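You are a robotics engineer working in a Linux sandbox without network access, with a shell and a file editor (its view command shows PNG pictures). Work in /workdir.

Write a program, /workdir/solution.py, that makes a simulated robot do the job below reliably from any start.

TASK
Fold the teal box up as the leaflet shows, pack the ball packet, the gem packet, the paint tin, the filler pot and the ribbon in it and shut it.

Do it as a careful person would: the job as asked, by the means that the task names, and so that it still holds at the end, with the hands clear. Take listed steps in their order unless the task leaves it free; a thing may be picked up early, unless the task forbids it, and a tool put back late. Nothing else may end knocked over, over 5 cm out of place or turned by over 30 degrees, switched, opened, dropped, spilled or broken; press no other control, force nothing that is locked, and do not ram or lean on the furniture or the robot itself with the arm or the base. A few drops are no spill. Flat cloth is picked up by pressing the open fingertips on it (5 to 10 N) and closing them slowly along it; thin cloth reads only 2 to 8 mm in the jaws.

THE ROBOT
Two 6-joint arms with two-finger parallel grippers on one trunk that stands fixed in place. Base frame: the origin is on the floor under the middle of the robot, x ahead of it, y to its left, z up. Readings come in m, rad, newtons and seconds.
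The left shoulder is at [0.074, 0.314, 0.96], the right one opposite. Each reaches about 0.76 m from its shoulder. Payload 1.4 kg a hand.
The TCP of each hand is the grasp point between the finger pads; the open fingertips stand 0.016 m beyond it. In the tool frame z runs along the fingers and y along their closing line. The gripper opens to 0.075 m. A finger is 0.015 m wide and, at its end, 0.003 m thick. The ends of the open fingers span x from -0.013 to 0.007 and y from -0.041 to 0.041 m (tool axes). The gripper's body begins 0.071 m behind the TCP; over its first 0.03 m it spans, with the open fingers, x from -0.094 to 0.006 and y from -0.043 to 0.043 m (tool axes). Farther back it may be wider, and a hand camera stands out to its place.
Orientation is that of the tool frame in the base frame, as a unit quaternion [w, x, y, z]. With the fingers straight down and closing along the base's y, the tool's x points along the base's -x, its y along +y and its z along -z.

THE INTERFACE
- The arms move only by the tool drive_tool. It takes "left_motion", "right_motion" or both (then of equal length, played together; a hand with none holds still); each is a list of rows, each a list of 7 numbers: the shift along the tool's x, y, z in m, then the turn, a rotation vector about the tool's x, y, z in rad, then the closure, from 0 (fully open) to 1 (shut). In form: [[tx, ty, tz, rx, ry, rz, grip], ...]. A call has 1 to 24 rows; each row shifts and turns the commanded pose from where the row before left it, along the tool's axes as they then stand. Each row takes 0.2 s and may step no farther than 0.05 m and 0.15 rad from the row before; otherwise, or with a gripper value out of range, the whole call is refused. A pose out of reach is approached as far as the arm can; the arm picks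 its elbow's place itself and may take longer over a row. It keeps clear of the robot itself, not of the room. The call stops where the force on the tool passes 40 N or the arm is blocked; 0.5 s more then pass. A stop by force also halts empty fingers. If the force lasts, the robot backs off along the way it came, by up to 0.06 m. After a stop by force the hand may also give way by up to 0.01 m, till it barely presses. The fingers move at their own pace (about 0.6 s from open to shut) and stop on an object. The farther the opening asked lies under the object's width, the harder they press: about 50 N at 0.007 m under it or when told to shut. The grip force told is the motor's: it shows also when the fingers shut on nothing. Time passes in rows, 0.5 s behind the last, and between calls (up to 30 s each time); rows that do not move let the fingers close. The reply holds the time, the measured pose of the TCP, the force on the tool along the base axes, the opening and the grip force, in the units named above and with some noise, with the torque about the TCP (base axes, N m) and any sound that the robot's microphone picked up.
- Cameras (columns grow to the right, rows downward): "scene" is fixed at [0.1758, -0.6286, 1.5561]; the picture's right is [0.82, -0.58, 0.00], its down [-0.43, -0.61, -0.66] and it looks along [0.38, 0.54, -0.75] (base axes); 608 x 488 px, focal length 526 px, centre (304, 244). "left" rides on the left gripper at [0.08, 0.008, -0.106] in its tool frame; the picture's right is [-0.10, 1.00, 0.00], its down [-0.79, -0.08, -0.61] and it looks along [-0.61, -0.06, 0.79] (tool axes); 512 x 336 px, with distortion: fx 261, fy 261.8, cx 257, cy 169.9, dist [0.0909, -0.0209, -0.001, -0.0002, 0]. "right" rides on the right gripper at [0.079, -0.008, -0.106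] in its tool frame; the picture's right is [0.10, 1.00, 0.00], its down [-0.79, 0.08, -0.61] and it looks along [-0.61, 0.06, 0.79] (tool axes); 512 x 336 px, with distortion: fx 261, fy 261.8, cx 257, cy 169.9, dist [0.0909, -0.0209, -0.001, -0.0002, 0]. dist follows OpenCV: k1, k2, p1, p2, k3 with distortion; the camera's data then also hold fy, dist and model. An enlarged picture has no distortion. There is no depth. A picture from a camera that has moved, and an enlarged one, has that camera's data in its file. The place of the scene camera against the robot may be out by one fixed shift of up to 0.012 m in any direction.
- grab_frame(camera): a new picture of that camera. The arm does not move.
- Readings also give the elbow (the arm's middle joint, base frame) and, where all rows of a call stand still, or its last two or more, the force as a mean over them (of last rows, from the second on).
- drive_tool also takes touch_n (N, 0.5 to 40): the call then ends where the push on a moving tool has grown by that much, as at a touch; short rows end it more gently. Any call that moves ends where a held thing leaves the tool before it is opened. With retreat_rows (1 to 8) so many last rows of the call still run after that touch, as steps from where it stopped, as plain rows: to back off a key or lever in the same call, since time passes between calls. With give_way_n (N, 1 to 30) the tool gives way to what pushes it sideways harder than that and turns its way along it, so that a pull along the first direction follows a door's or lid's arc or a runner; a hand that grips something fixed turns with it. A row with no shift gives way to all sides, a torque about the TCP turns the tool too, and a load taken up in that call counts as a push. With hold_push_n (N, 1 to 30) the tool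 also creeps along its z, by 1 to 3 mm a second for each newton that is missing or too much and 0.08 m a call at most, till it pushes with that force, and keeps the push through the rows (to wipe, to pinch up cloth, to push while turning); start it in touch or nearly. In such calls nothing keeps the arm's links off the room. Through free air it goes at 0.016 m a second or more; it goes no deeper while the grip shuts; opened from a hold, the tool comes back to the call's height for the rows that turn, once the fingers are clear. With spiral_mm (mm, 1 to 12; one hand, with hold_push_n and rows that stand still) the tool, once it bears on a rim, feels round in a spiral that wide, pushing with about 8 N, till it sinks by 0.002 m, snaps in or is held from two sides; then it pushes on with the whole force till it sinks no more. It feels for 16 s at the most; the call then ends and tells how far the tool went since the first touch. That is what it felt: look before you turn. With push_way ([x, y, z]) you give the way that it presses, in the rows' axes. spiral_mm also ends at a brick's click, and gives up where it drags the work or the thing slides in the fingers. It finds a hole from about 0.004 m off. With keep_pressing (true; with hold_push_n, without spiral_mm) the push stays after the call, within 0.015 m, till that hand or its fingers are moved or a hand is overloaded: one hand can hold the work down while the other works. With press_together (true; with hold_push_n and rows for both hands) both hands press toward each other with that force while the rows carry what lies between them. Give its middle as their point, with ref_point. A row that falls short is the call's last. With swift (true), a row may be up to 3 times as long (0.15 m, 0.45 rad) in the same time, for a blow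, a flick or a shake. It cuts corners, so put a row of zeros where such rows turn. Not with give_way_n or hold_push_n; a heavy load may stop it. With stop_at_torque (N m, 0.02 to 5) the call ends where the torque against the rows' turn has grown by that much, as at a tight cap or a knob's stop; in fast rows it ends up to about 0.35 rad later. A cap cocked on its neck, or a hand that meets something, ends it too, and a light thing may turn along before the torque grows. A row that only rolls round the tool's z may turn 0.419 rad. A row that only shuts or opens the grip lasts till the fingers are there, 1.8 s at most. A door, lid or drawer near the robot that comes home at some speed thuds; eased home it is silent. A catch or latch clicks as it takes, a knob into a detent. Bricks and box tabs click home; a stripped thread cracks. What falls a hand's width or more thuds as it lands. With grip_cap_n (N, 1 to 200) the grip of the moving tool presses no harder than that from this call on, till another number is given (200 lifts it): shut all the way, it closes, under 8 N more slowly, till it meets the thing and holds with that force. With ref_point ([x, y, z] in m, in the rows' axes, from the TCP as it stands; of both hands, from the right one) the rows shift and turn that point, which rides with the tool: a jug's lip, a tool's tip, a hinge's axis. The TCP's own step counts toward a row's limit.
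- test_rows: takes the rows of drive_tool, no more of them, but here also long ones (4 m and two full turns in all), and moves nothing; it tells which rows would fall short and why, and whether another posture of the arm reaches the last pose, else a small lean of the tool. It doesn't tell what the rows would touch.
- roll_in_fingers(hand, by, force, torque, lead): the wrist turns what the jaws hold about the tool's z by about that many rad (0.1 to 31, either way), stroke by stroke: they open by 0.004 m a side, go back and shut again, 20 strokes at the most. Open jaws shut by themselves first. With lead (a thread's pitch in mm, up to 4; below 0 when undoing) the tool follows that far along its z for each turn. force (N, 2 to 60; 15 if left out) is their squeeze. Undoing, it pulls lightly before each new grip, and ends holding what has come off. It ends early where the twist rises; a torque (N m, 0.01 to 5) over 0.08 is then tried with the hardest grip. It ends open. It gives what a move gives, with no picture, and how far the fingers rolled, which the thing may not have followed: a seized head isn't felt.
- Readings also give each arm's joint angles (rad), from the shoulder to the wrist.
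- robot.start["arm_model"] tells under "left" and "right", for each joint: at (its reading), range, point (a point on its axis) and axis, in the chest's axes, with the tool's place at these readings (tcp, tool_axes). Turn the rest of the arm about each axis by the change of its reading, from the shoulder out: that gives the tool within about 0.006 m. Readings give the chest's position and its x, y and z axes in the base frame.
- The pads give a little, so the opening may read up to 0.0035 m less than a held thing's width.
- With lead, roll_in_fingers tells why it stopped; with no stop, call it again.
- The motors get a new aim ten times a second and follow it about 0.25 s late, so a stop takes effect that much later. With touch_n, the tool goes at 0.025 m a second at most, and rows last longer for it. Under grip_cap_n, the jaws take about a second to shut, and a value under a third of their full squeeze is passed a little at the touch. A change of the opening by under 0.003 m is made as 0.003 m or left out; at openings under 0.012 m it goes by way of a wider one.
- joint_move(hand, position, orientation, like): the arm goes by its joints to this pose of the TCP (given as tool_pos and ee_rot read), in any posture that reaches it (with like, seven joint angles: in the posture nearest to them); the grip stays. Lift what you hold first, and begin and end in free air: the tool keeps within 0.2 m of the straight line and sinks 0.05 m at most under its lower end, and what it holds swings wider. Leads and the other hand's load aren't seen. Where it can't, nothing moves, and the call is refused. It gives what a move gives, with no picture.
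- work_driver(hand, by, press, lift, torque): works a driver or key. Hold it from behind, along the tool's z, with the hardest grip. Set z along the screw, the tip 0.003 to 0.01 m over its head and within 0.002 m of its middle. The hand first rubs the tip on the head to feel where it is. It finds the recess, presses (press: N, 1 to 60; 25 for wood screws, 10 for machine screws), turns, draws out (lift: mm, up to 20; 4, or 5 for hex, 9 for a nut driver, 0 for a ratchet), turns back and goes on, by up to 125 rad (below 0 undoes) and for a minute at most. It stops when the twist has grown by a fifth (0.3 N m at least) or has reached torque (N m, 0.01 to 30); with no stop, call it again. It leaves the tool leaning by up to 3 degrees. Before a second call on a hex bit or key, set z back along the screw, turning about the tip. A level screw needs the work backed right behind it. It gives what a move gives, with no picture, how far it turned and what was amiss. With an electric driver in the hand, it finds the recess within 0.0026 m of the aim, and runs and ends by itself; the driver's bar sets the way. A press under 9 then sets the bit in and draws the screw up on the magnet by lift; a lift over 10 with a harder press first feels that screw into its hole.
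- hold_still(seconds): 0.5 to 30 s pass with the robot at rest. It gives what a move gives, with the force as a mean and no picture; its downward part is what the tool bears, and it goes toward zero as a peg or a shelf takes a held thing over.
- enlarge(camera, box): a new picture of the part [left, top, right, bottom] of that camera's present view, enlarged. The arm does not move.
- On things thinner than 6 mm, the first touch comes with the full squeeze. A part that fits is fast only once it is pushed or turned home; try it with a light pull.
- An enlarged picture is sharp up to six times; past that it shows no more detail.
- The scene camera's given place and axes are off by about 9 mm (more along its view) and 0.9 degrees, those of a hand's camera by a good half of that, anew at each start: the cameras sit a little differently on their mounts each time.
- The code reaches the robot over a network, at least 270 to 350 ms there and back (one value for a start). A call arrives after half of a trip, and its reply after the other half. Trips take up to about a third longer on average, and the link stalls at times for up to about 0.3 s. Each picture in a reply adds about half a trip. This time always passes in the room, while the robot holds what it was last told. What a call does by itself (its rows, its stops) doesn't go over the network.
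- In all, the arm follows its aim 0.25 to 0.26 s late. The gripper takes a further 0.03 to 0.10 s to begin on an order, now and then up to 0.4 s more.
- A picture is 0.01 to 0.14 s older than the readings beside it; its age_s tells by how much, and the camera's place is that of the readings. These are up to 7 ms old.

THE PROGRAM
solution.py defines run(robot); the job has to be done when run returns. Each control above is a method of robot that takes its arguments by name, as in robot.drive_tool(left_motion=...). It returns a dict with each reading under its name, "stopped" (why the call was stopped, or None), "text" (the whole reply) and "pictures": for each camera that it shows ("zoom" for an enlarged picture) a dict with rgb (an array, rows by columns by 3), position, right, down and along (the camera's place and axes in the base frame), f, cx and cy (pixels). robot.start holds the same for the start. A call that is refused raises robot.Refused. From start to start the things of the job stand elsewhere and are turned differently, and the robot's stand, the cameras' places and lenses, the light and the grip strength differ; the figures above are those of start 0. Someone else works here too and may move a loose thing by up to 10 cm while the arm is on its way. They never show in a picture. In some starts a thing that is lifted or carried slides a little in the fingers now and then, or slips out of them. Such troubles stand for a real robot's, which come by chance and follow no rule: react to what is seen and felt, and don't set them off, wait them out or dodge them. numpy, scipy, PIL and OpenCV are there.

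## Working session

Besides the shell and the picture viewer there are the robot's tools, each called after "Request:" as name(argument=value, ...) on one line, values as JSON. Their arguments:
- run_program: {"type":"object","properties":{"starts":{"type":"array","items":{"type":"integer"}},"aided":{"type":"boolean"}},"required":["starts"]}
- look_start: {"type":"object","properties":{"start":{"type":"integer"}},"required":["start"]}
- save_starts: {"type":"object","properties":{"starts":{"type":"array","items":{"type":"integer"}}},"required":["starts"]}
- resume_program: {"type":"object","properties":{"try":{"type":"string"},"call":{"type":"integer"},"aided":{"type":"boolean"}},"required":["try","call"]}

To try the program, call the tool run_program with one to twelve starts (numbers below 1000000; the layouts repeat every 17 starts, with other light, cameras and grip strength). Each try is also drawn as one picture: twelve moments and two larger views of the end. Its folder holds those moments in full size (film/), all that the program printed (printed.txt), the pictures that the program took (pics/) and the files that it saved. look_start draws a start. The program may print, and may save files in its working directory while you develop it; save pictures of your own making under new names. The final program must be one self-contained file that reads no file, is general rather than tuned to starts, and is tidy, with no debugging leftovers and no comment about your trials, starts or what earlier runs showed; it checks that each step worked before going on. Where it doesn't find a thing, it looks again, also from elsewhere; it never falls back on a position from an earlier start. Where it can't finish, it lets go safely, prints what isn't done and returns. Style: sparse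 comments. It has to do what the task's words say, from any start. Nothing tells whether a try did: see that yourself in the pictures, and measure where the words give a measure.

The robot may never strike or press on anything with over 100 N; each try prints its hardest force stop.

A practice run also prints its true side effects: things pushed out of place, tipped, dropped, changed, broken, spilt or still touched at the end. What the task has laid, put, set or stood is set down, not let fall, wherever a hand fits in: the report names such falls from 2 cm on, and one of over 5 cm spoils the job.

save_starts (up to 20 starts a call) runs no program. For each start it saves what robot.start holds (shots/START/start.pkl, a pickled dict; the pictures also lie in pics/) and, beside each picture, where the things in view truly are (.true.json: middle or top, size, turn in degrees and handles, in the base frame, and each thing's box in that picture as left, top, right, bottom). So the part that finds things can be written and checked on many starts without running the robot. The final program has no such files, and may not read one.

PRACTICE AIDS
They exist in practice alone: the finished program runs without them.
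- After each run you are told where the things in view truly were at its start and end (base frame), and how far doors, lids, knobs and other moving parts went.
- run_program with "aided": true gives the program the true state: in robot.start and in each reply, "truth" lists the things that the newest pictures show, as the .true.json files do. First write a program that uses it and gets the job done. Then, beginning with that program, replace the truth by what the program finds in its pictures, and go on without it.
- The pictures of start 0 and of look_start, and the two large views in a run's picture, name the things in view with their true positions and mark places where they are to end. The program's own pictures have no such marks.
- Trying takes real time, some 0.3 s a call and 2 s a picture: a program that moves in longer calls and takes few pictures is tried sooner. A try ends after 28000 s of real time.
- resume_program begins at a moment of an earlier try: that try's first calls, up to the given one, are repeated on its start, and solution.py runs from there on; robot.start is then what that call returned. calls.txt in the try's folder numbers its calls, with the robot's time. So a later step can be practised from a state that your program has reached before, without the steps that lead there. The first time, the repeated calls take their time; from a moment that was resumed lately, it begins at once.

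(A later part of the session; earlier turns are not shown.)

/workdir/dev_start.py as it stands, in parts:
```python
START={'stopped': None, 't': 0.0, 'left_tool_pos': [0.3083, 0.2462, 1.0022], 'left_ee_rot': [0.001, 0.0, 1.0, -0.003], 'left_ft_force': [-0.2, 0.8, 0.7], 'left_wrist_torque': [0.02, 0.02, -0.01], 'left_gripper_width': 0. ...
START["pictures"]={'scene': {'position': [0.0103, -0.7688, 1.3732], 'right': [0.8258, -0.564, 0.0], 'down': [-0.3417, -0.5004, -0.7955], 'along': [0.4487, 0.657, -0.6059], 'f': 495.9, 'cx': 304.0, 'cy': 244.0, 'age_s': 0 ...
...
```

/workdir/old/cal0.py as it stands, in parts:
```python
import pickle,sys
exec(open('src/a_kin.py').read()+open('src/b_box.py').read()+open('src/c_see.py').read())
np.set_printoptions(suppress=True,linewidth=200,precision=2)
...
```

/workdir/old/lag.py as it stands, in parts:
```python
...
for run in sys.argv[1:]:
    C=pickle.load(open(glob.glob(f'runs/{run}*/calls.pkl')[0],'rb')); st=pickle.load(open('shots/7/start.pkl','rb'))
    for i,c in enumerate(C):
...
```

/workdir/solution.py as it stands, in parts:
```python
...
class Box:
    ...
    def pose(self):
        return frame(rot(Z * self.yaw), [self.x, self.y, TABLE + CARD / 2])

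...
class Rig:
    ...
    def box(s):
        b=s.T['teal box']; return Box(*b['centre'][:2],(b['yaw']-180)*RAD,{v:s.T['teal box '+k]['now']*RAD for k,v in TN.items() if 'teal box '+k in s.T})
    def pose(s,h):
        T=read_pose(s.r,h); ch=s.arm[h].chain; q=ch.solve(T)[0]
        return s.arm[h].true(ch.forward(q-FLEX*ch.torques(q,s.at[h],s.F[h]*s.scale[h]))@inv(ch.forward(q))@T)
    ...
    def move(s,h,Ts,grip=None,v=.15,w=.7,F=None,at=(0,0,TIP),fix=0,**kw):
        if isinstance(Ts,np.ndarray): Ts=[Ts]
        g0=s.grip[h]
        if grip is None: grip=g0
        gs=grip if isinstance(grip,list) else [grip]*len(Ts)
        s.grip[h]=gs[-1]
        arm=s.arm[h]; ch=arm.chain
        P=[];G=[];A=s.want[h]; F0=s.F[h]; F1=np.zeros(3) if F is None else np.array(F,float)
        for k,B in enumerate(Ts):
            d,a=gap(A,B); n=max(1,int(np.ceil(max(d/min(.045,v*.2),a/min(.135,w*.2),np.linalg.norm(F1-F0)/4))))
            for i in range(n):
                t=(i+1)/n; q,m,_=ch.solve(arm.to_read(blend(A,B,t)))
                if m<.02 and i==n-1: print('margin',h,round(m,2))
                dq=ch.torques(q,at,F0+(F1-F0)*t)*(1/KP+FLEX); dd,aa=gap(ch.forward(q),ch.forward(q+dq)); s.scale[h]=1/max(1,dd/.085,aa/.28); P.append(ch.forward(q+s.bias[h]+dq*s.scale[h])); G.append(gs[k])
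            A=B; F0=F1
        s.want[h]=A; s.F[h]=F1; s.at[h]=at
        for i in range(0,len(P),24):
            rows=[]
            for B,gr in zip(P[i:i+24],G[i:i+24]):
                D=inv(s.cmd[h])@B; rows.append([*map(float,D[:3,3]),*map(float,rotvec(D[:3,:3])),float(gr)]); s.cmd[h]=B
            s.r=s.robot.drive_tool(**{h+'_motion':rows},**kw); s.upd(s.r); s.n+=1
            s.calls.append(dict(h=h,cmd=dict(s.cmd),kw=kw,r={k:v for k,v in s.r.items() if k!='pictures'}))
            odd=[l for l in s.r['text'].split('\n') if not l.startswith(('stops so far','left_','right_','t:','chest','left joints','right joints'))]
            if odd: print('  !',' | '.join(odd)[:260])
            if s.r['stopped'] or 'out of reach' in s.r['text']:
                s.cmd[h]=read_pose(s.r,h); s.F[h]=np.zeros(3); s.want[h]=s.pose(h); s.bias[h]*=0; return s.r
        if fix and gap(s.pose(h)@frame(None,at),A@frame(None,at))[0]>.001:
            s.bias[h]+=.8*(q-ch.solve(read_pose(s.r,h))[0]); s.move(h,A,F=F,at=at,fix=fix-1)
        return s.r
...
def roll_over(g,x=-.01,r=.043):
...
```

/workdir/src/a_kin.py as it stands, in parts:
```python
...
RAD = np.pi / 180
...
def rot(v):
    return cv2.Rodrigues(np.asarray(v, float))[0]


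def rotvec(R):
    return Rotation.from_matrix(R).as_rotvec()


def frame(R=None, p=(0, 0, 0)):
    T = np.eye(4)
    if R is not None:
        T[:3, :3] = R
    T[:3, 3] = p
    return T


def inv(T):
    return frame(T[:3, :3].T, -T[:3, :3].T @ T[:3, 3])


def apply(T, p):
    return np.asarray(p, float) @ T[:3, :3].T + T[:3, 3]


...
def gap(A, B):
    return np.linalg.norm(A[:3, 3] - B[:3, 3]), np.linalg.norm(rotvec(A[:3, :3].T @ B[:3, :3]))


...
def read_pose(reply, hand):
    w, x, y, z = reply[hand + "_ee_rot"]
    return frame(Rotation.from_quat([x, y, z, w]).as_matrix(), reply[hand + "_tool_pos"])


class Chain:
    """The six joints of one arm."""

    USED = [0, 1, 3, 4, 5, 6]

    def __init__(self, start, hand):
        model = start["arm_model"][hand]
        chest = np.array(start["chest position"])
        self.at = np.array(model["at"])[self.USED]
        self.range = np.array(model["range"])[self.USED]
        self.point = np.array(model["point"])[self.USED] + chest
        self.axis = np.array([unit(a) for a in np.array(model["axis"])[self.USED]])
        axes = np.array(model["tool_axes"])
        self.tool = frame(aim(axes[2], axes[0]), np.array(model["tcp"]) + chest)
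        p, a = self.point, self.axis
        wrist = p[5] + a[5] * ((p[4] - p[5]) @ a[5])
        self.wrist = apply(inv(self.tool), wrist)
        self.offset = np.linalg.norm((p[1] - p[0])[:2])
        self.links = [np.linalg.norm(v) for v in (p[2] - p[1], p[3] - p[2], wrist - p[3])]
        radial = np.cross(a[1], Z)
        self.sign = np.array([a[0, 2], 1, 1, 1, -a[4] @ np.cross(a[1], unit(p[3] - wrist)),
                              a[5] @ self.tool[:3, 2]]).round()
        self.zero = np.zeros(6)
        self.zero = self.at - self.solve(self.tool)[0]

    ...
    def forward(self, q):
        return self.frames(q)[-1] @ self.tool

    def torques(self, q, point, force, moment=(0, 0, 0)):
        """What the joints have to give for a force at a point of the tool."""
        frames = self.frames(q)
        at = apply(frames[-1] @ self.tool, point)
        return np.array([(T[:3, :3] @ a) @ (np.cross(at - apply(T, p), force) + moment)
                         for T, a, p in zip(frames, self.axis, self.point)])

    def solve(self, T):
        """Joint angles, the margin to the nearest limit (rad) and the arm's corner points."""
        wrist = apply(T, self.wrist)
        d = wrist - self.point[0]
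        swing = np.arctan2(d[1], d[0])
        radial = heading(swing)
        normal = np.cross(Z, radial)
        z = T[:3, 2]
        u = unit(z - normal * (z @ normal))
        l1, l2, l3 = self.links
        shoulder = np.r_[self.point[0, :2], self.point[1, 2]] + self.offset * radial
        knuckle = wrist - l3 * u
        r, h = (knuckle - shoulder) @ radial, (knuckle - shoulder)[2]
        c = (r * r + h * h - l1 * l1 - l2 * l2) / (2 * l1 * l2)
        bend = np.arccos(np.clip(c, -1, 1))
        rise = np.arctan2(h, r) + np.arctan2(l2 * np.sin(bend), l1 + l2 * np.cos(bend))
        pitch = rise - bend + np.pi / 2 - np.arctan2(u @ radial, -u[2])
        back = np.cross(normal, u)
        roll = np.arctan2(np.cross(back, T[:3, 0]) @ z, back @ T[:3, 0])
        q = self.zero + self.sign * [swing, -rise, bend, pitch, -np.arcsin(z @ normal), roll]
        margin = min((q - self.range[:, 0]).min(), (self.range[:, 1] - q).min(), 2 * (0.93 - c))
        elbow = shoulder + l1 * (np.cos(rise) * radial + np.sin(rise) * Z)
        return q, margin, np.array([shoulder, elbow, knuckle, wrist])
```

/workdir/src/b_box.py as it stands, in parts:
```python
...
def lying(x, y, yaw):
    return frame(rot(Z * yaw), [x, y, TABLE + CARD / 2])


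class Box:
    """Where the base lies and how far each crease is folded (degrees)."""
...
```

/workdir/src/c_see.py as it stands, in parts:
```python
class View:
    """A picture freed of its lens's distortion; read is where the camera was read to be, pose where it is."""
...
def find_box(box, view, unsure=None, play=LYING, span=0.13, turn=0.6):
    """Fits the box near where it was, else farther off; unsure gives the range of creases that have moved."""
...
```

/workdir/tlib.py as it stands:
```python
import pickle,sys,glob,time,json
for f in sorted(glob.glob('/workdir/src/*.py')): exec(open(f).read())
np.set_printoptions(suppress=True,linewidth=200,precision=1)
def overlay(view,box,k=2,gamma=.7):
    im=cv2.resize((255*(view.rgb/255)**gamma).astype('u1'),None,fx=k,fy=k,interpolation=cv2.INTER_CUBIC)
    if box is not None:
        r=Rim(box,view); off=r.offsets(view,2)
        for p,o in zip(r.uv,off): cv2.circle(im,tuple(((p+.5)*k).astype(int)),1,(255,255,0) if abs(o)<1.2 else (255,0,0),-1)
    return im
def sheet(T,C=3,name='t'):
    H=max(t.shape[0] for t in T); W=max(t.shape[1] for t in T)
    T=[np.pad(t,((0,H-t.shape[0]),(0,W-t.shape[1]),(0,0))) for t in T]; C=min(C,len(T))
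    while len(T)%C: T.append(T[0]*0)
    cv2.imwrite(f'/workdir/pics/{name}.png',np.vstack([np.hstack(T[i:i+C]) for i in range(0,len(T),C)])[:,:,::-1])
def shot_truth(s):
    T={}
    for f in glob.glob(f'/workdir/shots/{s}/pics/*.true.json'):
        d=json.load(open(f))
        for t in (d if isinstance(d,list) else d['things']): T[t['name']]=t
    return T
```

View /workdir/pics/t.png

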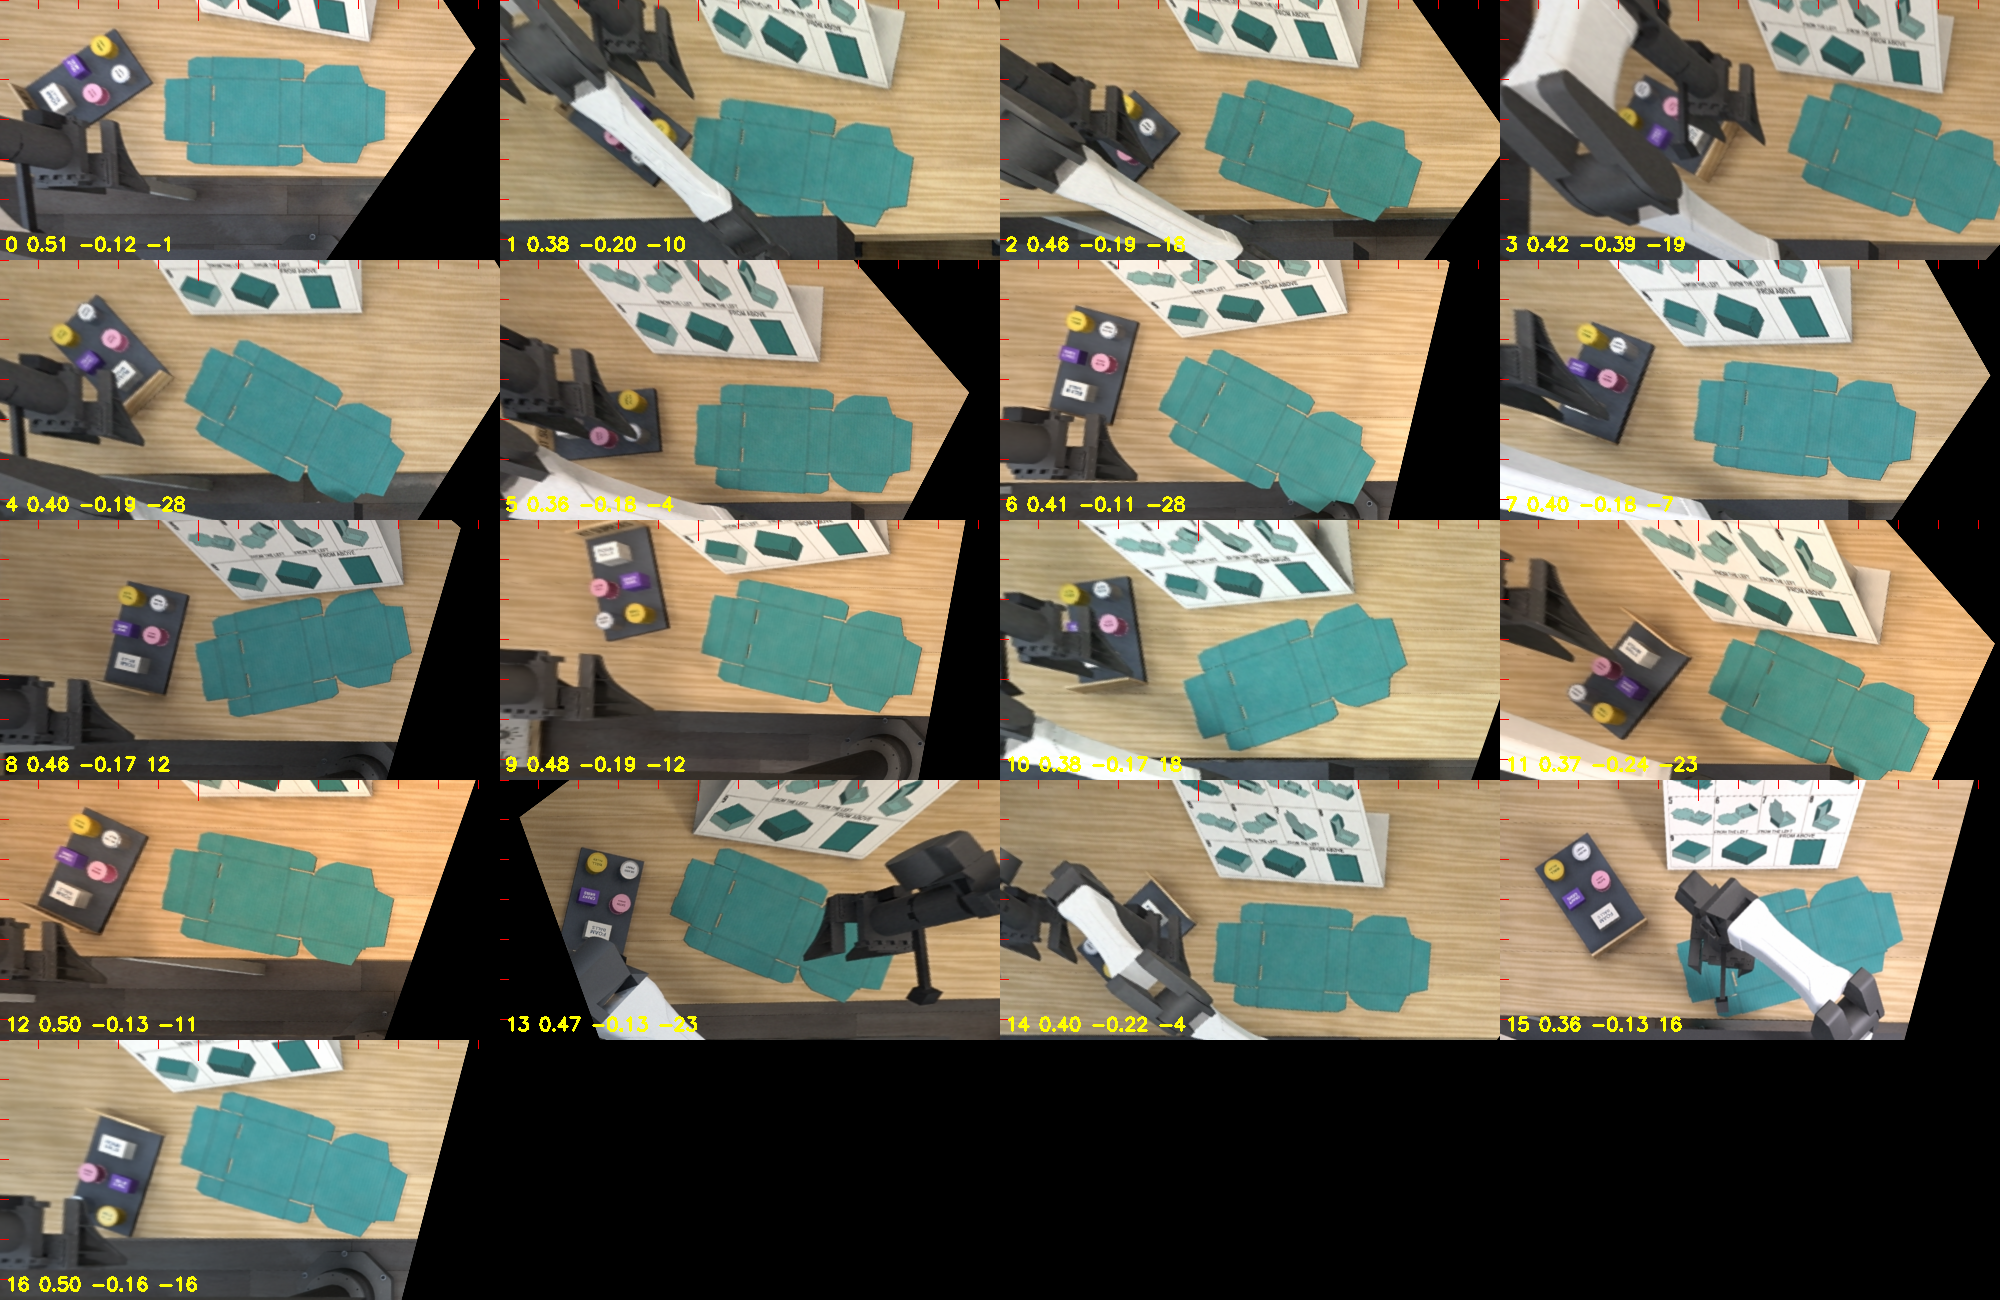

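```bash
cd /workdir
cat > /tmp/a.py <<'E'
exec(open('/workdir/tlib.py').read())
import re,collections
C=collections.Counter()
for f in glob.glob('runs/*/calls.pkl'):
    for c in pickle.load(open(f,'rb')):
        r=c['r']
        odd=[l for l in r['text'].split('\n') if not l.startswith(('stops so far','left_','right_','t:','chest','left joints','right joints'))]
        if odd or r['stopped']: C[re.sub(r'[\d.]+','#',str(r['stopped'])+' || '+' | '.join(odd))[:330]]+=1
for k,v in C.most_common(): print(v,k)
c=pickle.load(open('runs/053_start7/calls.pkl','rb'))[-1]['r']; print(c.keys()); print(c['text'])
D=pickle.load(open('runs/053_start7/log.pkl','rb')); print([(t['name'],t.get('now')) for t in D['log'][-1]['r']['truth']])
t=shot_truth(7); 
for k in t:
    if 'teal box ' not in k: print(t[k])
print(t['teal box right side'])
st=pickle.load(open('shots/7/start.pkl','rb')); print(st['arm_model']['right'])
E
python3 /tmp/a.py; ls runs/053_start7; tail -5 runs/053_start7/calls.txt
```

```text
15 None || right hand out of reach, approached as far as the arm can: row # (row #: joint # at its end (# is at the shoulder); short by # m and # rad)
10 None || right hand out of reach, approached as far as the arm can: row # (row #: the arm would meet the robot's body; short by # m and # rad)
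9 stopped in row # (right hand): the arm was blocked (hand on something outside); the commanded pose is now the measured one || stopped in row # (right hand): the arm was blocked (hand on something outside); the commanded pose is now the measured one
6 None || right hand out of reach, approached as far as the arm can: row # (row #: the arm would meet the other arm; short by # m and # rad)
5 stopped in row # (left hand): the held thing left the tool; the commanded pose is now the measured one || stopped in row # (left hand): the held thing left the tool; the commanded pose is now the measured one
5 stopped in row # (right hand): the force on the tool passed its limit at # N (the readings are from after the stop); the commanded pose is now the measured one || stopped in row # (right hand): the force on the tool passed its limit at # N (the readings are from after the stop); the commanded pose is now the measured one
2 None || left hand out of reach, approached as far as the arm can: row # (row #: the arm would meet the robot's body; short by # m and # rad)
1 stopped in row # (left hand): the arm was blocked (hand on something outside); the commanded pose is now the measured one || stopped in row # (left hand): the arm was blocked (hand on something outside); the commanded pose is now the measured one
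1 None || left hand out of reach, approached as far as the arm can: row # (row #: the arm is stretched; short by # m and # rad)
1 None || left hand out of reach, approached as far as the arm can: row # (row #: joint # at its end (# is at the shoulder); short by # m and # rad)
1 None || left hand out of reach, approached as far as the arm can: row # (row #: the arm would meet the other arm; short by # m and # rad)
1 None || heard: click, click
1 stopped in row # (right hand): the arm was blocked; the commanded pose is now the measured one || stopped in row # (right hand): the arm was blocked; the commanded pose is now the measured one
dict_keys(['stopped', 'text', 't', 'left_tool_pos', 'left_ee_rot', 'left_ft_force', 'left_wrist_torque', 'left_gripper_width', 'left_gripper_force', 'left_joint angles', 'left_elbow', 'right_tool_pos', 'right_ee_rot', 'right_ft_force', 'right_wrist_torque', 'right_gripper_width', 'right_gripper_force', 'right_joint angles', 'right_elbow', "left joints allow a turn about the tool's z of", 'chest position', 'chest axes', 'truth'])
t: 1525.1
left_tool_pos: [0.3672, 0.0601, 0.8258]
left_ee_rot: [0.016, 0.021, 0.857, -0.514]
left_ft_force: [4.0, -2.0, -2.6]
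left_wrist_torque: [0.02, -0.05, 0.09]
left_gripper_width: 0.012
left_gripper_force: 0.1
left_joint angles: [0.264, 0.634, 0.0, 2.096, -0.051, 0.553, 0.475]
left_elbow: [0.2303, 0.254, 1.1732]
right_tool_pos: [0.4122, -0.0238, 0.901]
right_ee_rot: [-0.014, -0.011, 0.989, 0.148]
right_ft_force: [-1.3, -0.5, -0.9]
right_wrist_torque: [0.01, -0.02, 0.02]
right_gripper_width: 0.0748
right_gripper_force: 0.0
right_joint angles: [0.518, 0.756, 0.0, 1.133, 1.129, 1.297, 0.511]
right_elbow: [0.2351, -0.2, 1.1521]
left joints allow a turn about the tool's z of: [2.618, -1.571]
chest position: [-0.0002, -0.0, 0.96]
chest axes: [[1.0, 0.0, 0.0], [0.0, 1.0, 0.0], [0.0, 0.0, 1.0]]
[('teal box', None), ('ball packet', None), ('teal box inside', None), ('gem packet', None), ('paint tin', None), ('filler pot', None), ('ribbon', None), ('teal box wall top', 81.1), ('teal box right front ear', 89.6), ('teal box front wall', 89.5), ('teal box inner wall', 98.0), ('teal box lid flap', 87.9), ('teal box lid', 91.8), ('teal box right side', 89.6), ('teal box right lid wing', 88.0), ('teal box left lid wing', 90.6)]
{'name': 'teal box', 'centre': [0.4, -0.177, 0.741], 'size': [0.163, 0.173, 0.003], 'yaw': 173.0, 'tilt': 0, 'foot_top_z': [0.74, 0.743], 'box': [-13, 77, 61, 176]}
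{'name': 'ball packet', 'centre': [0.422, 0.274, 0.758], 'size': [0.058, 0.04, 0.021], 'yaw': 70.0, 'tilt': 0, 'foot_top_z': [0.748, 0.769], 'box': [258, 110, 303, 147]}
{'name': 'gem packet', 'centre': [0.511, 0.283, 0.757], 'size': [0.046, 0.034, 0.018], 'yaw': 70.0, 'tilt': 0, 'foot_top_z': [0.748, 0.766], 'box': [270, 160, 303, 186]}
{'name': 'paint tin', 'centre': [0.561, 0.179, 0.758], 'size': [0.045, 0.045, 0.021], 'yaw': 70.0, 'tilt': 0, 'foot_top_z': [0.748, 0.769], 'box': [218, 187, 243, 213]}
{'name': 'filler pot', 'centre': [0.589, 0.254, 0.758], 'size': [0.048, 0.048, 0.021], 'yaw': 70.0, 'tilt': 0, 'foot_top_z': [0.748, 0.769], 'box': [259, 196, 285, 221]}
{'name': 'ribbon', 'centre': [0.483, 0.208, 0.757], 'size': [0.044, 0.044, 0.018], 'yaw': 70.0, 'tilt': 0, 'foot_top_z': [0.748, 0.766], 'box': [228, 150, 255, 178]}
{'name': 'supplies board', 'centre': [0.486, 0.25, 0.758], 'size': [0.16, 0.27, 0.036], 'yaw': 70.0, 'tilt': 0, 'foot_top_z': [0.74, 0.776], 'box': [206, 66, 352, 221]}
{'name': 'teal box right side', 'centre': [0.292, -0.165, 0.741], 'moves': 'turns', 'axis': [0.12, 0.99, 0.0], 'pivot': [0.319, -0.168, 0.741], 'now': -0.0, 'shut_open': [90.0, 0.0], 'box': [-14, 41, 8, 78]}
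{'at': [0.74822, 0.24853, 0.0, 1.54113, 1.35019, 1.56556, 0.74456], 'range': [[-2.58309, 3.01942], [-1.53589, 2.05949], [0.0, 0.0], [0.03491, 3.05433], [-1.53589, 1.53589], [0.03491, 3.10669], [-2.05949, 2.05949]], 'point': [[0.06, -0.3, -0.0409], [0.0746, -0.2864, 0.0], [0.0746, -0.2864, 0.0], [0.1222, -0.2422, 0.2559], [0.307, -0.0706, 0.2613], [0.3361, -0.0437, 0.1873], [0.3071, -0.0704, 0.152]], 'axis': [[0.0, 0.0, 1.0], [-0.6804, 0.7329, 0.0], [0.0, 0.0, 0.0], [-0.6804, 0.7329, 0.0], [-0.6804, 0.7329, 0.0], [-0.7329, -0.6804, -0.0018], [-0.0023, 0.0051, -1.0]], 'slides': [False, False, False, False, False, False, False], 'tcp': [0.2628, -0.0699, 0.0211], 'tool_axes': [[-1.0, -0.0037, 0.0022], [-0.0036, 1.0, 0.0051], [-0.0023, 0.0051, -1.0]]}
calls.pkl
calls.txt
film
film.png
log.pkl
out.txt
pics
printed.txt
solution.py
808 1525.1 s drive_tool
809 1546.0 s hold_still
810 1546.4 s enlarge
811 1567.4 s hold_still
812 1567.7 s enlarge
```

```bash
cd /workdir && python3 - <<'E'
s=open('src/a_kin.py').read()
s=s.replace('''    USED = [0, 1, 3, 4, 5, 6]
''','''    USED = [0, 1, 3, 4, 5, 6]
    MASSES = np.array([0, 1.4, 1.0, 0.47, 0.4, 0.7])
''')
s=s.replace('''        radial = np.cross(a[1], Z)
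        self.sign''','''        self.centres = [p[0], (p[1] + p[2]) / 2, (p[2] + p[3]) / 2, (p[3] + wrist) / 2, wrist,
                        apply(self.tool, [-0.04, 0, -0.09])]
        self.sign''')
a=s.index('    def torques'); b=s.index('    def solve')
s=s[:a]+'''    def axes(self, frames):
        return (np.array([apply(T, p) for T, p in zip(frames, self.point)]),
                np.array([T[:3, :3] @ a for T, a in zip(frames, self.axis)]))

    def torques(self, q, point, force):
        """What the joints have to give for a force at a point of the tool."""
        frames = self.frames(q)
        points, axes = self.axes(frames)
        return (axes * np.cross(apply(frames[-1] @ self.tool, point) - points, force)).sum(1)

    def weights(self, q):
        """What the joints have to give to carry the arm."""
        frames = self.frames(q)
        points, axes = self.axes(frames)
        centres = np.array([apply(T, c) for T, c in zip(frames, self.centres)])
        beyond = np.triu(np.ones((6, 6))) * self.MASSES
        return (axes * np.cross(beyond @ centres - beyond.sum(1)[:, None] * points, 9.81 * Z)).sum(1)

'''+s[b:]
open('src/a_kin.py','w').write(s)
E
cat > /tmp/c.py <<'E'
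exec(open('/workdir/tlib.py').read())
out={}
for run in ['004_start7','004_start5']:
    D=pickle.load(open(f'runs/{run}/log.pkl','rb')); t=shot_truth(int(run[9:]))['teal box']
    B=lying(*t['centre'][:2],(t['yaw']-180)*RAD); T=[]; o=[]
    for l in D['log']:
        if l['cam']=='scene': continue
        v=View(l['r']['pictures'][l['cam']]); t0=time.time()
        f=Fit(Box(B),v,None,LOOSE,(40,30,20,12,8,5,3,2,2))
        g=f
        if not(f.good and f.share>.8):
            g=find_box(Box(B),v,play=LOOSE)
        print(l['cam'],f.count,'%.2f'%f.share,f.good,'|',g.count,'%.2f'%g.share,g.good,(g.box.pose[:3,3]-B[:3,3])*1e3,rotvec(g.box.pose[:3,:3]@B[:3,:3].T)/RAD,g.doubt[:3]*1e3 if g.count else '','%.1fs'%(time.time()-t0))
        T.append(overlay(v,g.box,1)); o.append((l['cam'],v.read,g))
    out[run]=(D['start'],B,[(h,r,g.box.pose,g.doubt,g.count) for h,r,g in o if g.good and g.share>.8])
sheet(T[:16],4); pickle.dump(out,open('/tmp/cal.pkl','wb'))
E
python3 /tmp/c.py 2>&1 | cut -c1-150 | awk 'NR%2==0' | head -50
```

```text
right 229 0.89 True | 229 0.89 True [-5.4  5.6  4.8] [ 2.8  1.  -0.4] [0.2 0.3 0.5] 0.2s
right 159 0.80 True | 159 0.80 True [-12.3   1.3  -8. ] [0.8 2.4 0.1] [0.1 0.6 1.2] 1.3s
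right 124 0.96 True | 124 0.96 True [ 0.6  5.7 12.9] [ 2.2 -0.3 -0. ] [1.8 0.9 1.8] 0.1s
right 121 0.77 True | 121 0.77 True [-3.3  2.5  1.8] [2.  0.9 0.3] [0.8 1.5 0.9] 1.3s
right 124 0.80 True | 124 0.80 True [-8.9  5.4  0.4] [ 2.   1.9 -0.1] [0.4 0.7 0.6] 1.3s
right 128 0.88 True | 128 0.88 True [-6.6  4.  -1.4] [1.9 1.7 0. ] [0.4 0.7 0.4] 0.2s
right 132 0.76 True | 133 0.76 True [-7.2  5.4 -2.7] [0.7 2.1 0.3] [0.5 0.2 1.2] 1.6s
right 167 0.86 True | 167 0.86 True [-3.1  6.5  2.2] [1.9 0.9 0.4] [0.5 0.5 0.8] 0.2s
right 234 0.84 True | 234 0.84 True [-7.2  6.2  0.9] [2.2 1.9 0.4] [0.1 0.3 0.5] 0.2s
left 130 0.94 True | 130 0.94 True [ -3.9 -21.2  -1.7] [-2.9  1.7 -1.1] [0.2 0.4 1. ] 0.2s
left 235 0.94 True | 235 0.94 True [ -1.4 -25.6   1.7] [-2.   0.6 -1.1] [0.1 0.5 0.6] 0.2s
left 165 0.87 True | 165 0.87 True [ -5.4 -12.1  -4.1] [-1.5  1.5 -0.6] [0.2 0.1 1.9] 0.1s
left 206 0.94 True | 206 0.94 True [ -0.3 -16.4   3.2] [-3.4  0.2 -0.7] [0.1 0.4 0.6] 0.2s
left 170 0.76 True | 169 0.75 True [-3.6 -9.6  5.8] [-3.1  0.1 -1.3] [0.2 0.2 0.9] 1.7s
left 213 0.82 True | 213 0.82 True [ -7.3 -12.6   3.2] [-3.3  0.4 -1.1] [0.1 0.4 0.6] 0.2s
left 254 0.94 True | 254 0.94 True [ -3.  -30.6   6.7] [-2.1  0.2 -1.3] [0.1 0.6 0.7] 0.2s
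left 200 0.88 True | 200 0.88 True [ -2.2 -12.    2.7] [-2.3  1.  -1.1] [0.2 0.1 0.5] 0.3s
left 242 0.83 True | 242 0.83 True [  1.2 -18.1   5.5] [-2.5  0.3 -0.9] [0.1 0.3 0.6] 0.3s
right 272 0.94 True | 272 0.94 True [-17.2  -3.3  -8.9] [-0.1  6.5 -0.6] [0.1 0.3 0.4] 0.3s
right 152 0.80 True | 152 0.80 True [ -0.2 -27.   -0.8] [-4.8  3.4 -0.5] [0.1 0.6 1.4] 1.2s
right 122 0.82 True | 122 0.82 True [ 7.7 19.3 19.8] [ 4.7  4.1 -0.7] [0.7 0.4 1.7] 0.1s
right 174 0.88 True | 174 0.88 True [-14.6 -12.5   4.7] [-2.9  5.2 -1. ] [0.2 0.6 0.7] 0.2s
right 150 0.96 True | 150 0.96 True [-4.5 -8.8 -2.2] [-0.5  5.4 -0.4] [0.5 0.4 0.7] 0.2s
right 137 0.87 True | 137 0.87 True [-12.7 -14.7   2.2] [-3.   5.8 -0.7] [0.5 0.7 0.7] 0.1s
right 123 0.77 True | 123 0.77 True [ -4.2 -12.1  -2.2] [-2.8  5.6 -0.3] [0.3 0.6 0.6] 1.4s
right 136 0.88 True | 136 0.88 True [-12.8   0.2  10.7] [-0.8  6.4 -0.7] [0.2 1.  1.1] 0.1s
right 121 0.70 True | 115 0.75 True [ -8.8  -1.  -12. ] [ 0.7  6.8 -0.3] [1.1 0.5 1.9] 2.0s
left 270 0.93 True | 270 0.93 True [ 6.6  0.1 -1.8] [ 2.3 -0.1 -1.2] [0.1 0.5 0.7] 0.2s
left 208 0.81 True | 208 0.81 True [ 8.1  6.6 -2.4] [ 2.   0.1 -0.9] [0.1 0.2 0.6] 0.3s
left 221 0.96 True | 221 0.96 True [ 7.7  0.8 -2.3] [ 1.7  0.1 -0.9] [0.3 0.5 0.7] 0.2s
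left 247 0.98 True | 247 0.98 True [ 7.2 -1.1 -0.2] [ 2.2  0.  -1.3] [0.2 0.4 0.8] 0.2s
left 152 0.76 True | 152 0.77 True [ 3.9  6.1 -1.9] [ 2.   0.8 -1.3] [0.2 0.2 0.8] 1.7s
left 184 0.91 True | 184 0.91 True [ 5.9  7.  -3.6] [ 1.7 -0.4 -1. ] [0.3 0.4 0.5] 0.3s
left 215 0.98 True | 215 0.98 True [ 3.8  4.1 -1.3] [ 0.4  1.  -0.4] [0.2 0.6 0.7] 0.3s
left 100 0.91 True | 100 0.91 True [ 0.8  9.6 -1.6] [ 2.1  1.  -1. ] [1.1 1.2 2.4] 0.2s
left 206 0.82 True | 206 0.82 True [ 2.7  7.3 -3.8] [ 1.1  1.  -0.8] [0.2 0.2 0.9] 0.2s
```

View /workdir/pics/t.png

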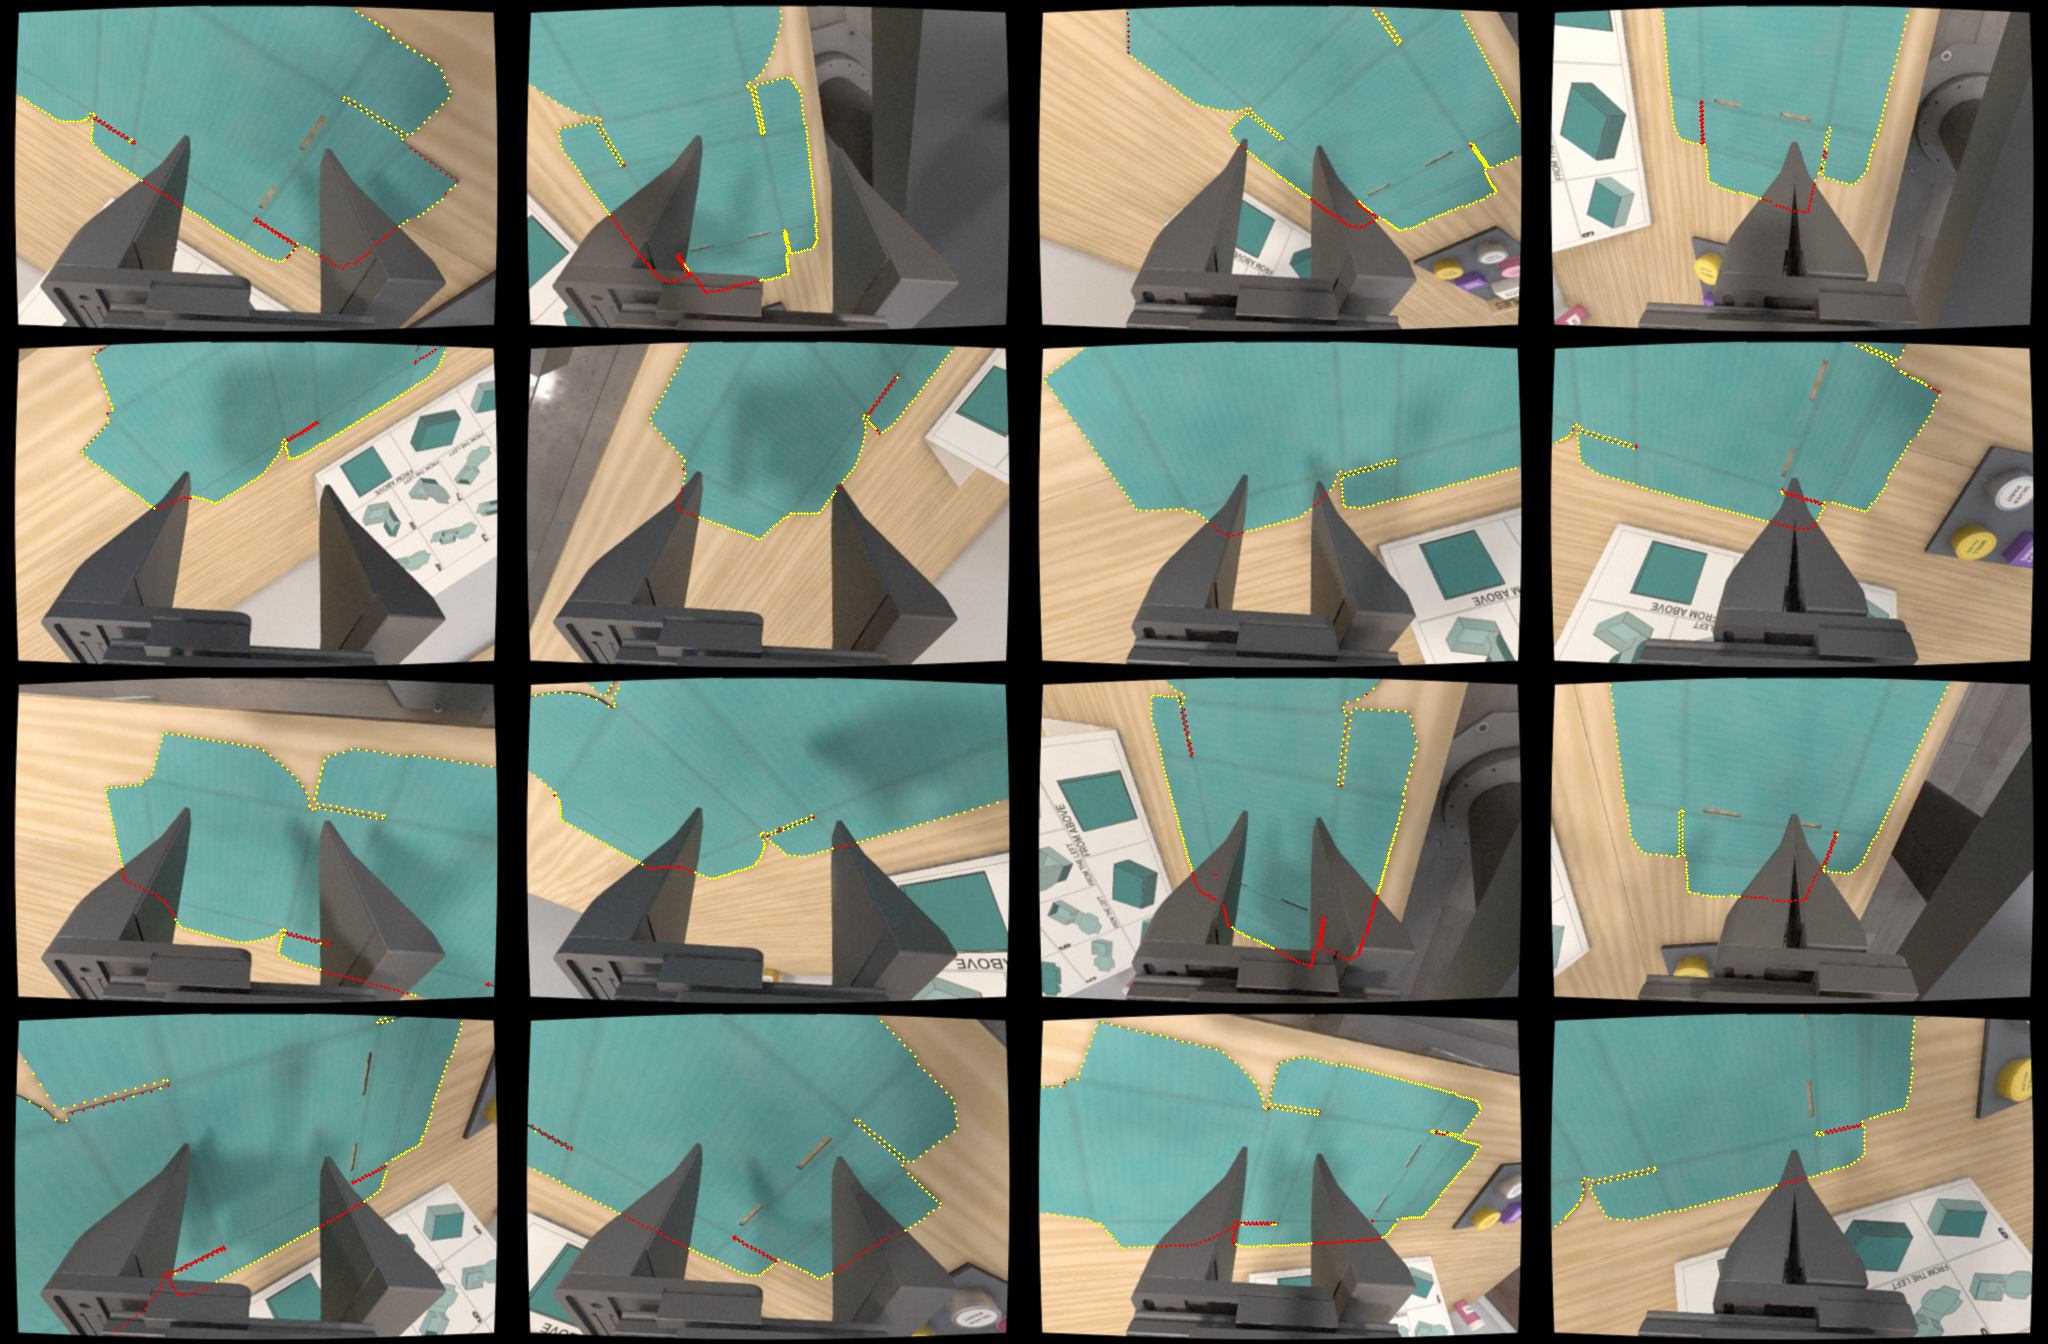

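```bash
cd /workdir && cat > /tmp/d.py <<'E'
exec(open('/workdir/tlib.py').read())
np.set_printoptions(precision=2)
out=pickle.load(open('/tmp/cal.pkl','rb'))
for run,(st,B,O) in out.items():
  for h in ('right','left'):
    ch=Chain(st,h); mount=inv(read_pose(st,h))@View(st['pictures'][h]).read
    o=[(ch.solve(r@inv(mount))[0],B@inv(p)@r,d[:3].max()) for hh,r,p,d,n in O if hh==h]
    W=[ch.weights(q) for q,_,_ in o]
    print(run,h,len(o),'ikfk',max(gap(ch.forward(q)@mount,r)[0] for (q,_,_),r in zip(o,[x[1] for x in O if x[0]==h]))*1e3)
    for name,M,pr in (('2par',np.array([[1,1,1,0,0,0],[0,0,0,1,1,1.]]),[.06,.42]),('old',np.eye(6)[[1,3]],[.11,1]),('all',np.eye(6)[1:],[.06,.06,.42,.42,.42])):
        P=np.r_[np.zeros(15),np.array(pr)*RAD]; S=np.r_[0.02, 0.04, 0.04, 0.08, 0.04, 0.03, [0.015] * 3, [0.004] * 3, [0.007] * 3,np.array(pr)*RAD]
        tip=apply(inv(mount),[0,0,.016])
        def res(e,raw=0):
            r=[]
            for (q,C,sd),w in zip(o,W):
                T=frame(None,e[6:9])@ch.forward(q+e[:6]-(e[15:]@M)*w)@mount@frame(rot(e[12:15]),e[9:12])
                r.append(np.r_[apply(T,tip)-apply(C,tip),rotvec(T[:3,:3].T@C[:3,:3])*.2]*1e3/(1 if raw else sd*1e3+.5))
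            return np.array(r) if raw else np.r_[np.ravel(r),(e-P)/S*.6]
        f=least_squares(res,P,loss='soft_l1',x_scale=S); r=res(f.x,1)
        print('  ',name,'%.1f'%f.cost,np.sqrt((r**2).mean(0)),f.x[:6]/RAD,f.x[6:12]*1e3,f.x[12:]/RAD)
E
python3 /tmp/d.py
```

```text
004_start7 right 12 ikfk 0.013326936403165658
   2par 11.3 [0.67 1.02 1.32 1.48 1.24 0.85] [ 0.38 -1.74  0.93 -0.8   2.42  0.57] [ 0.96  5.77 -0.84 -2.3   0.99  2.22] [ 0.25 -0.02  0.08  0.08  0.54]
   old 10.6 [0.66 1.05 1.25 1.45 1.25 0.87] [ 0.46 -2.06  1.02 -0.39  2.45  0.64] [ 0.74  5.65 -2.56 -2.57  0.99  2.1 ] [ 0.23 -0.    0.11  0.11  0.81]
   all 11.0 [0.66 1.04 1.29 1.43 1.24 0.86] [ 0.43 -1.83  0.89 -0.6   2.42  0.62] [ 0.73  5.67 -1.68 -2.45  0.99  2.13] [ 0.24 -0.02  0.09  0.09  0.05  0.66  0.13  0.42]
004_start7 left 13 ikfk 0.04336542616238383
   2par 22.7 [0.77 1.91 0.8  1.23 0.63 0.66] [ 0.34 -0.7  -0.18  1.59  2.01  1.16] [ 6.5   2.53 -0.25 -6.72  2.08 -2.82] [-0.14  0.01  0.06  0.07  0.88]
   old 22.9 [0.72 1.88 0.77 1.32 0.58 0.76] [ 0.26 -0.45 -0.34  1.88  1.98  1.09] [ 5.7   2.82 -1.62 -6.96  2.32 -3.5 ] [-0.24  0.08  0.12  0.07  1.2 ]
   all 22.7 [0.77 1.89 0.77 1.25 0.59 0.69] [ 0.32 -0.33 -0.39  1.51  2.01  1.14] [ 6.18  2.8   0.51 -6.8   2.18 -3.1 ] [-0.18  0.03  0.08  0.06  0.09  0.9   0.52  0.41]
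004_start5 right 12 ikfk 0.03465432948932211
   2par 19.0 [0.75 1.47 1.61 0.83 1.27 0.91] [-0.43 -2.93  1.58 -5.97  0.44 -0.95] [-18.02   5.44  -1.87  -0.9    1.46  -4.11] [-0.02 -0.03 -0.06  0.11  0.43]
   old 18.8 [0.74 1.48 1.58 0.92 1.25 0.88] [-0.42 -3.24  1.92 -5.65  0.47 -0.94] [-17.96   5.42  -3.67  -0.98   1.82  -4.46] [-0.04  0.   -0.03  0.14  0.55]
   all 18.9 [0.74 1.45 1.58 0.86 1.28 0.93] [-0.42 -3.06  1.79 -5.85  0.46 -0.94] [-17.95   5.4   -2.49  -0.91   1.54  -4.18] [-0.03 -0.01 -0.04  0.12  0.05  0.48  0.46  0.43]
004_start5 left 17 ikfk 0.006060241745943583
   2par 27.8 [1.04 1.69 0.85 0.79 0.84 0.66] [ 0.63 -3.4   0.88 -1.52  0.22  1.65] [-2.12  1.19 -7.48 -1.56 -0.92  1.19] [ 0.13 -0.23 -0.24  0.12  0.93]
   old 29.5 [1.04 1.68 0.82 0.85 0.96 0.87] [ 0.67 -3.89  1.43 -1.21  0.22  1.7 ] [ -1.44   0.7  -10.33  -1.56  -0.12   0.07] [ 0.01 -0.21 -0.23  0.15  0.78]
   all 27.9 [0.99 1.76 0.87 0.7  0.84 0.64] [ 0.62 -3.75  1.29 -1.44  0.21  1.64] [-1.84  0.58 -8.56 -1.53 -0.7   1.02] [ 0.16 -0.23 -0.24  0.13  0.07  0.75  1.17  0.46]
```

```bash
cd /workdir && cat > /tmp/c2.py <<'E'
exec(open('/workdir/tlib.py').read())
np.set_printoptions(precision=2)
out=pickle.load(open('/tmp/cal.pkl','rb'))
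for run,(st,B,O) in out.items():
  D=pickle.load(open(f'runs/{run}/log.pkl','rb')); L=[l for l in D['log'] if l['cam']!='scene']
  if run[-1]=='7': print(L[0].keys())
  for h in ('right','left'):
    ch=Chain(st,h); mount=inv(read_pose(st,h))@View(st['pictures'][h]).read
    o=[]
    for hh,r,p,d,n in O:
        if hh!=h: continue
        l=min((l for l in L if l['cam']==h),key=lambda l:np.linalg.norm(np.array(l['r']['pictures'][h]['position'])-r[:3,3]))
        q=ch.solve(r@inv(mount))[0]; c=l['cmd'][h] if isinstance(l['cmd'],dict) else l['cmd']
        o.append((q,B@inv(p)@r,d[:3].max(),ch.solve(c)[0]-q))
    W=[ch.weights(x[0]) for x in o]; lag=np.array([x[3] for x in o]); print(run,h,'lag',lag.mean(0)/RAD,lag.std(0)/RAD)
    for name in('none','lag','gravsign','tilt'):
        P=np.r_[np.zeros(15),np.array([.1,.7])*RAD,np.zeros(6)]; S=np.r_[0.02, 0.04, 0.04, 0.08, 0.04, 0.03, [0.015] * 3, [0.004] * 3, [0.007] * 3,.05*RAD,.3*RAD,np.ones(6)*.5*RAD]
        tip=apply(inv(mount),[0,0,.016]); M=np.array([[1,1,1,0,0,0],[0,0,0,1,1,1.]])
        def res(e,raw=0):
            r=[]
            for (q,C,sd,lg),w in zip(o,W):
                x={'none':0,'lag':np.tanh((lg-lag.mean(0)*[0,1,1,1,0,0])/.003),'gravsign':np.tanh(w/.1),'tilt':0}[name]*e[17:]
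                T=frame(rot(np.r_[e[17:19],0]) if name=='tilt' else None,e[6:9])@ch.forward(q+e[:6]-(e[15:17]@M)*w+x)@mount@frame(rot(e[12:15]),e[9:12])
                r.append(np.r_[apply(T,tip)-apply(C,tip),rotvec(T[:3,:3].T@C[:3,:3])*.2]*1e3/(1 if raw else sd*1e3+.5))
            return np.array(r) if raw else np.r_[np.ravel(r),(e-P)/S*.6]
        f=least_squares(res,P,loss='soft_l1',x_scale=S); r=res(f.x,1)
        print('  ',name,'%.1f'%f.cost,np.sqrt((r**2).mean(0)),f.x[6:12]*1e3,f.x[15:]/RAD)
E
python3 /tmp/c2.py
```

```text
dict_keys(['tag', 'cam', 'r', 'last', 'cmd'])
004_start7 right lag [ 0.04  0.04 -0.02 -0.01 -0.08  0.06] [0.21 0.24 0.36 0.21 0.35 0.26]
   none 11.2 [0.67 1.02 1.32 1.48 1.25 0.85] [ 1.05  5.8  -0.92 -2.34  0.9   2.33] [0.09 0.64 0.   0.   0.   0.   0.   0.  ]
   lag 10.9 [0.7  0.98 1.28 1.49 1.19 0.86] [ 0.98  6.14 -0.86 -2.33  0.82  2.27] [ 0.1   0.64 -0.04 -0.07 -0.03  0.04  0.02 -0.09]
   gravsign 10.7 [0.66 1.13 1.31 1.31 1.27 0.88] [ 0.49  5.49 -2.29 -2.6   1.07  1.94] [ 0.09  0.64 -0.    0.08 -0.03 -0.04  0.17 -0.03]
   tilt 10.0 [0.66 1.03 1.3  1.21 1.13 0.8 ] [ 9.11  4.72 -2.81 -2.66  0.97  2.16] [ 0.08  0.7  -0.04 -0.52  0.    0.    0.    0.  ]
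004_start7 left lag [ 0.22 -0.33  0.14 -0.04 -0.12  0.22] [0.2  0.54 0.68 0.46 0.33 0.32]
   none 22.6 [0.75 1.9  0.8  1.23 0.65 0.65] [ 6.63  2.29 -1.23 -6.69  2.12 -2.82] [0.09 0.9  0.   0.   0.   0.   0.   0.  ]
   lag 19.8 [0.73 1.81 0.78 1.16 0.5  0.57] [ 6.99  2.73  0.62 -6.55  1.67 -2.7 ] [ 0.07  0.82 -0.21 -0.05 -0.05 -0.07 -0.1  -0.07]
   gravsign 22.5 [0.73 1.89 0.8  1.24 0.63 0.66] [ 6.45  2.42 -1.39 -6.75  2.15 -2.92] [ 0.09  0.89 -0.    0.04  0.02 -0.06  0.04  0.1 ]
   tilt 20.4 [0.66 1.85 0.64 1.13 0.63 0.46] [17.97  6.66 -1.91 -5.91  2.16 -3.28] [ 0.08  0.86  0.24 -0.59  0.    0.    0.    0.  ]
004_start5 right lag [-0.04  0.25 -0.32  0.06 -0.03 -0.08] [0.25 0.3  0.33 0.22 0.39 0.42]
   none 18.9 [0.76 1.48 1.6  0.82 1.28 0.93] [-18.02   5.47  -1.64  -0.94   1.29  -3.86] [0.12 0.54 0.   0.   0.   0.   0.   0.  ]
   lag 18.3 [0.72 1.46 1.56 0.84 1.29 0.89] [-18.11   5.47  -1.93  -1.     1.03  -3.43] [ 0.11  0.54 -0.05  0.14  0.06 -0.02 -0.06 -0.03]
   gravsign 18.8 [0.76 1.45 1.6  0.8  1.29 0.93] [-17.96   5.42  -1.74  -0.85   1.42  -4.01] [ 0.11  0.7  -0.    0.11 -0.07  0.11  0.02 -0.06]
   tilt 16.8 [0.76 1.48 1.15 0.59 1.41 0.59] [-13.79  12.05   1.04  -0.59   0.97  -3.04] [ 0.13  0.71  0.4  -0.29  0.    0.    0.    0.  ]
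004_start5 left lag [ 0.67  0.72 -1.1   2.14  0.03 -1.23] [0.62 1.54 2.37 2.7  0.64 1.43]
   none 27.5 [1.05 1.69 0.85 0.79 0.85 0.66] [-2.03  1.09 -7.74 -1.55 -0.89  1.19] [0.13 0.92 0.   0.   0.   0.   0.   0.  ]
   lag 24.0 [0.87 1.64 0.74 0.86 0.82 0.63] [-1.25  1.49 -8.19 -2.01 -1.13  1.37] [ 0.14  0.98 -0.19 -0.   -0.14 -0.14 -0.07  0.04]
   gravsign 26.4 [0.96 1.78 0.89 0.69 0.77 0.54] [-1.86  0.47 -7.92 -1.52 -1.08  1.5 ] [ 0.14  0.7  -0.    0.13 -0.05 -0.06 -0.25 -0.23]
   tilt 27.3 [1.04 1.7  0.86 0.74 0.83 0.64] [-5.8   3.75 -8.64 -1.68 -0.8   1.18] [0.14 0.89 0.18 0.22 0.   0.   0.   0.  ]
```

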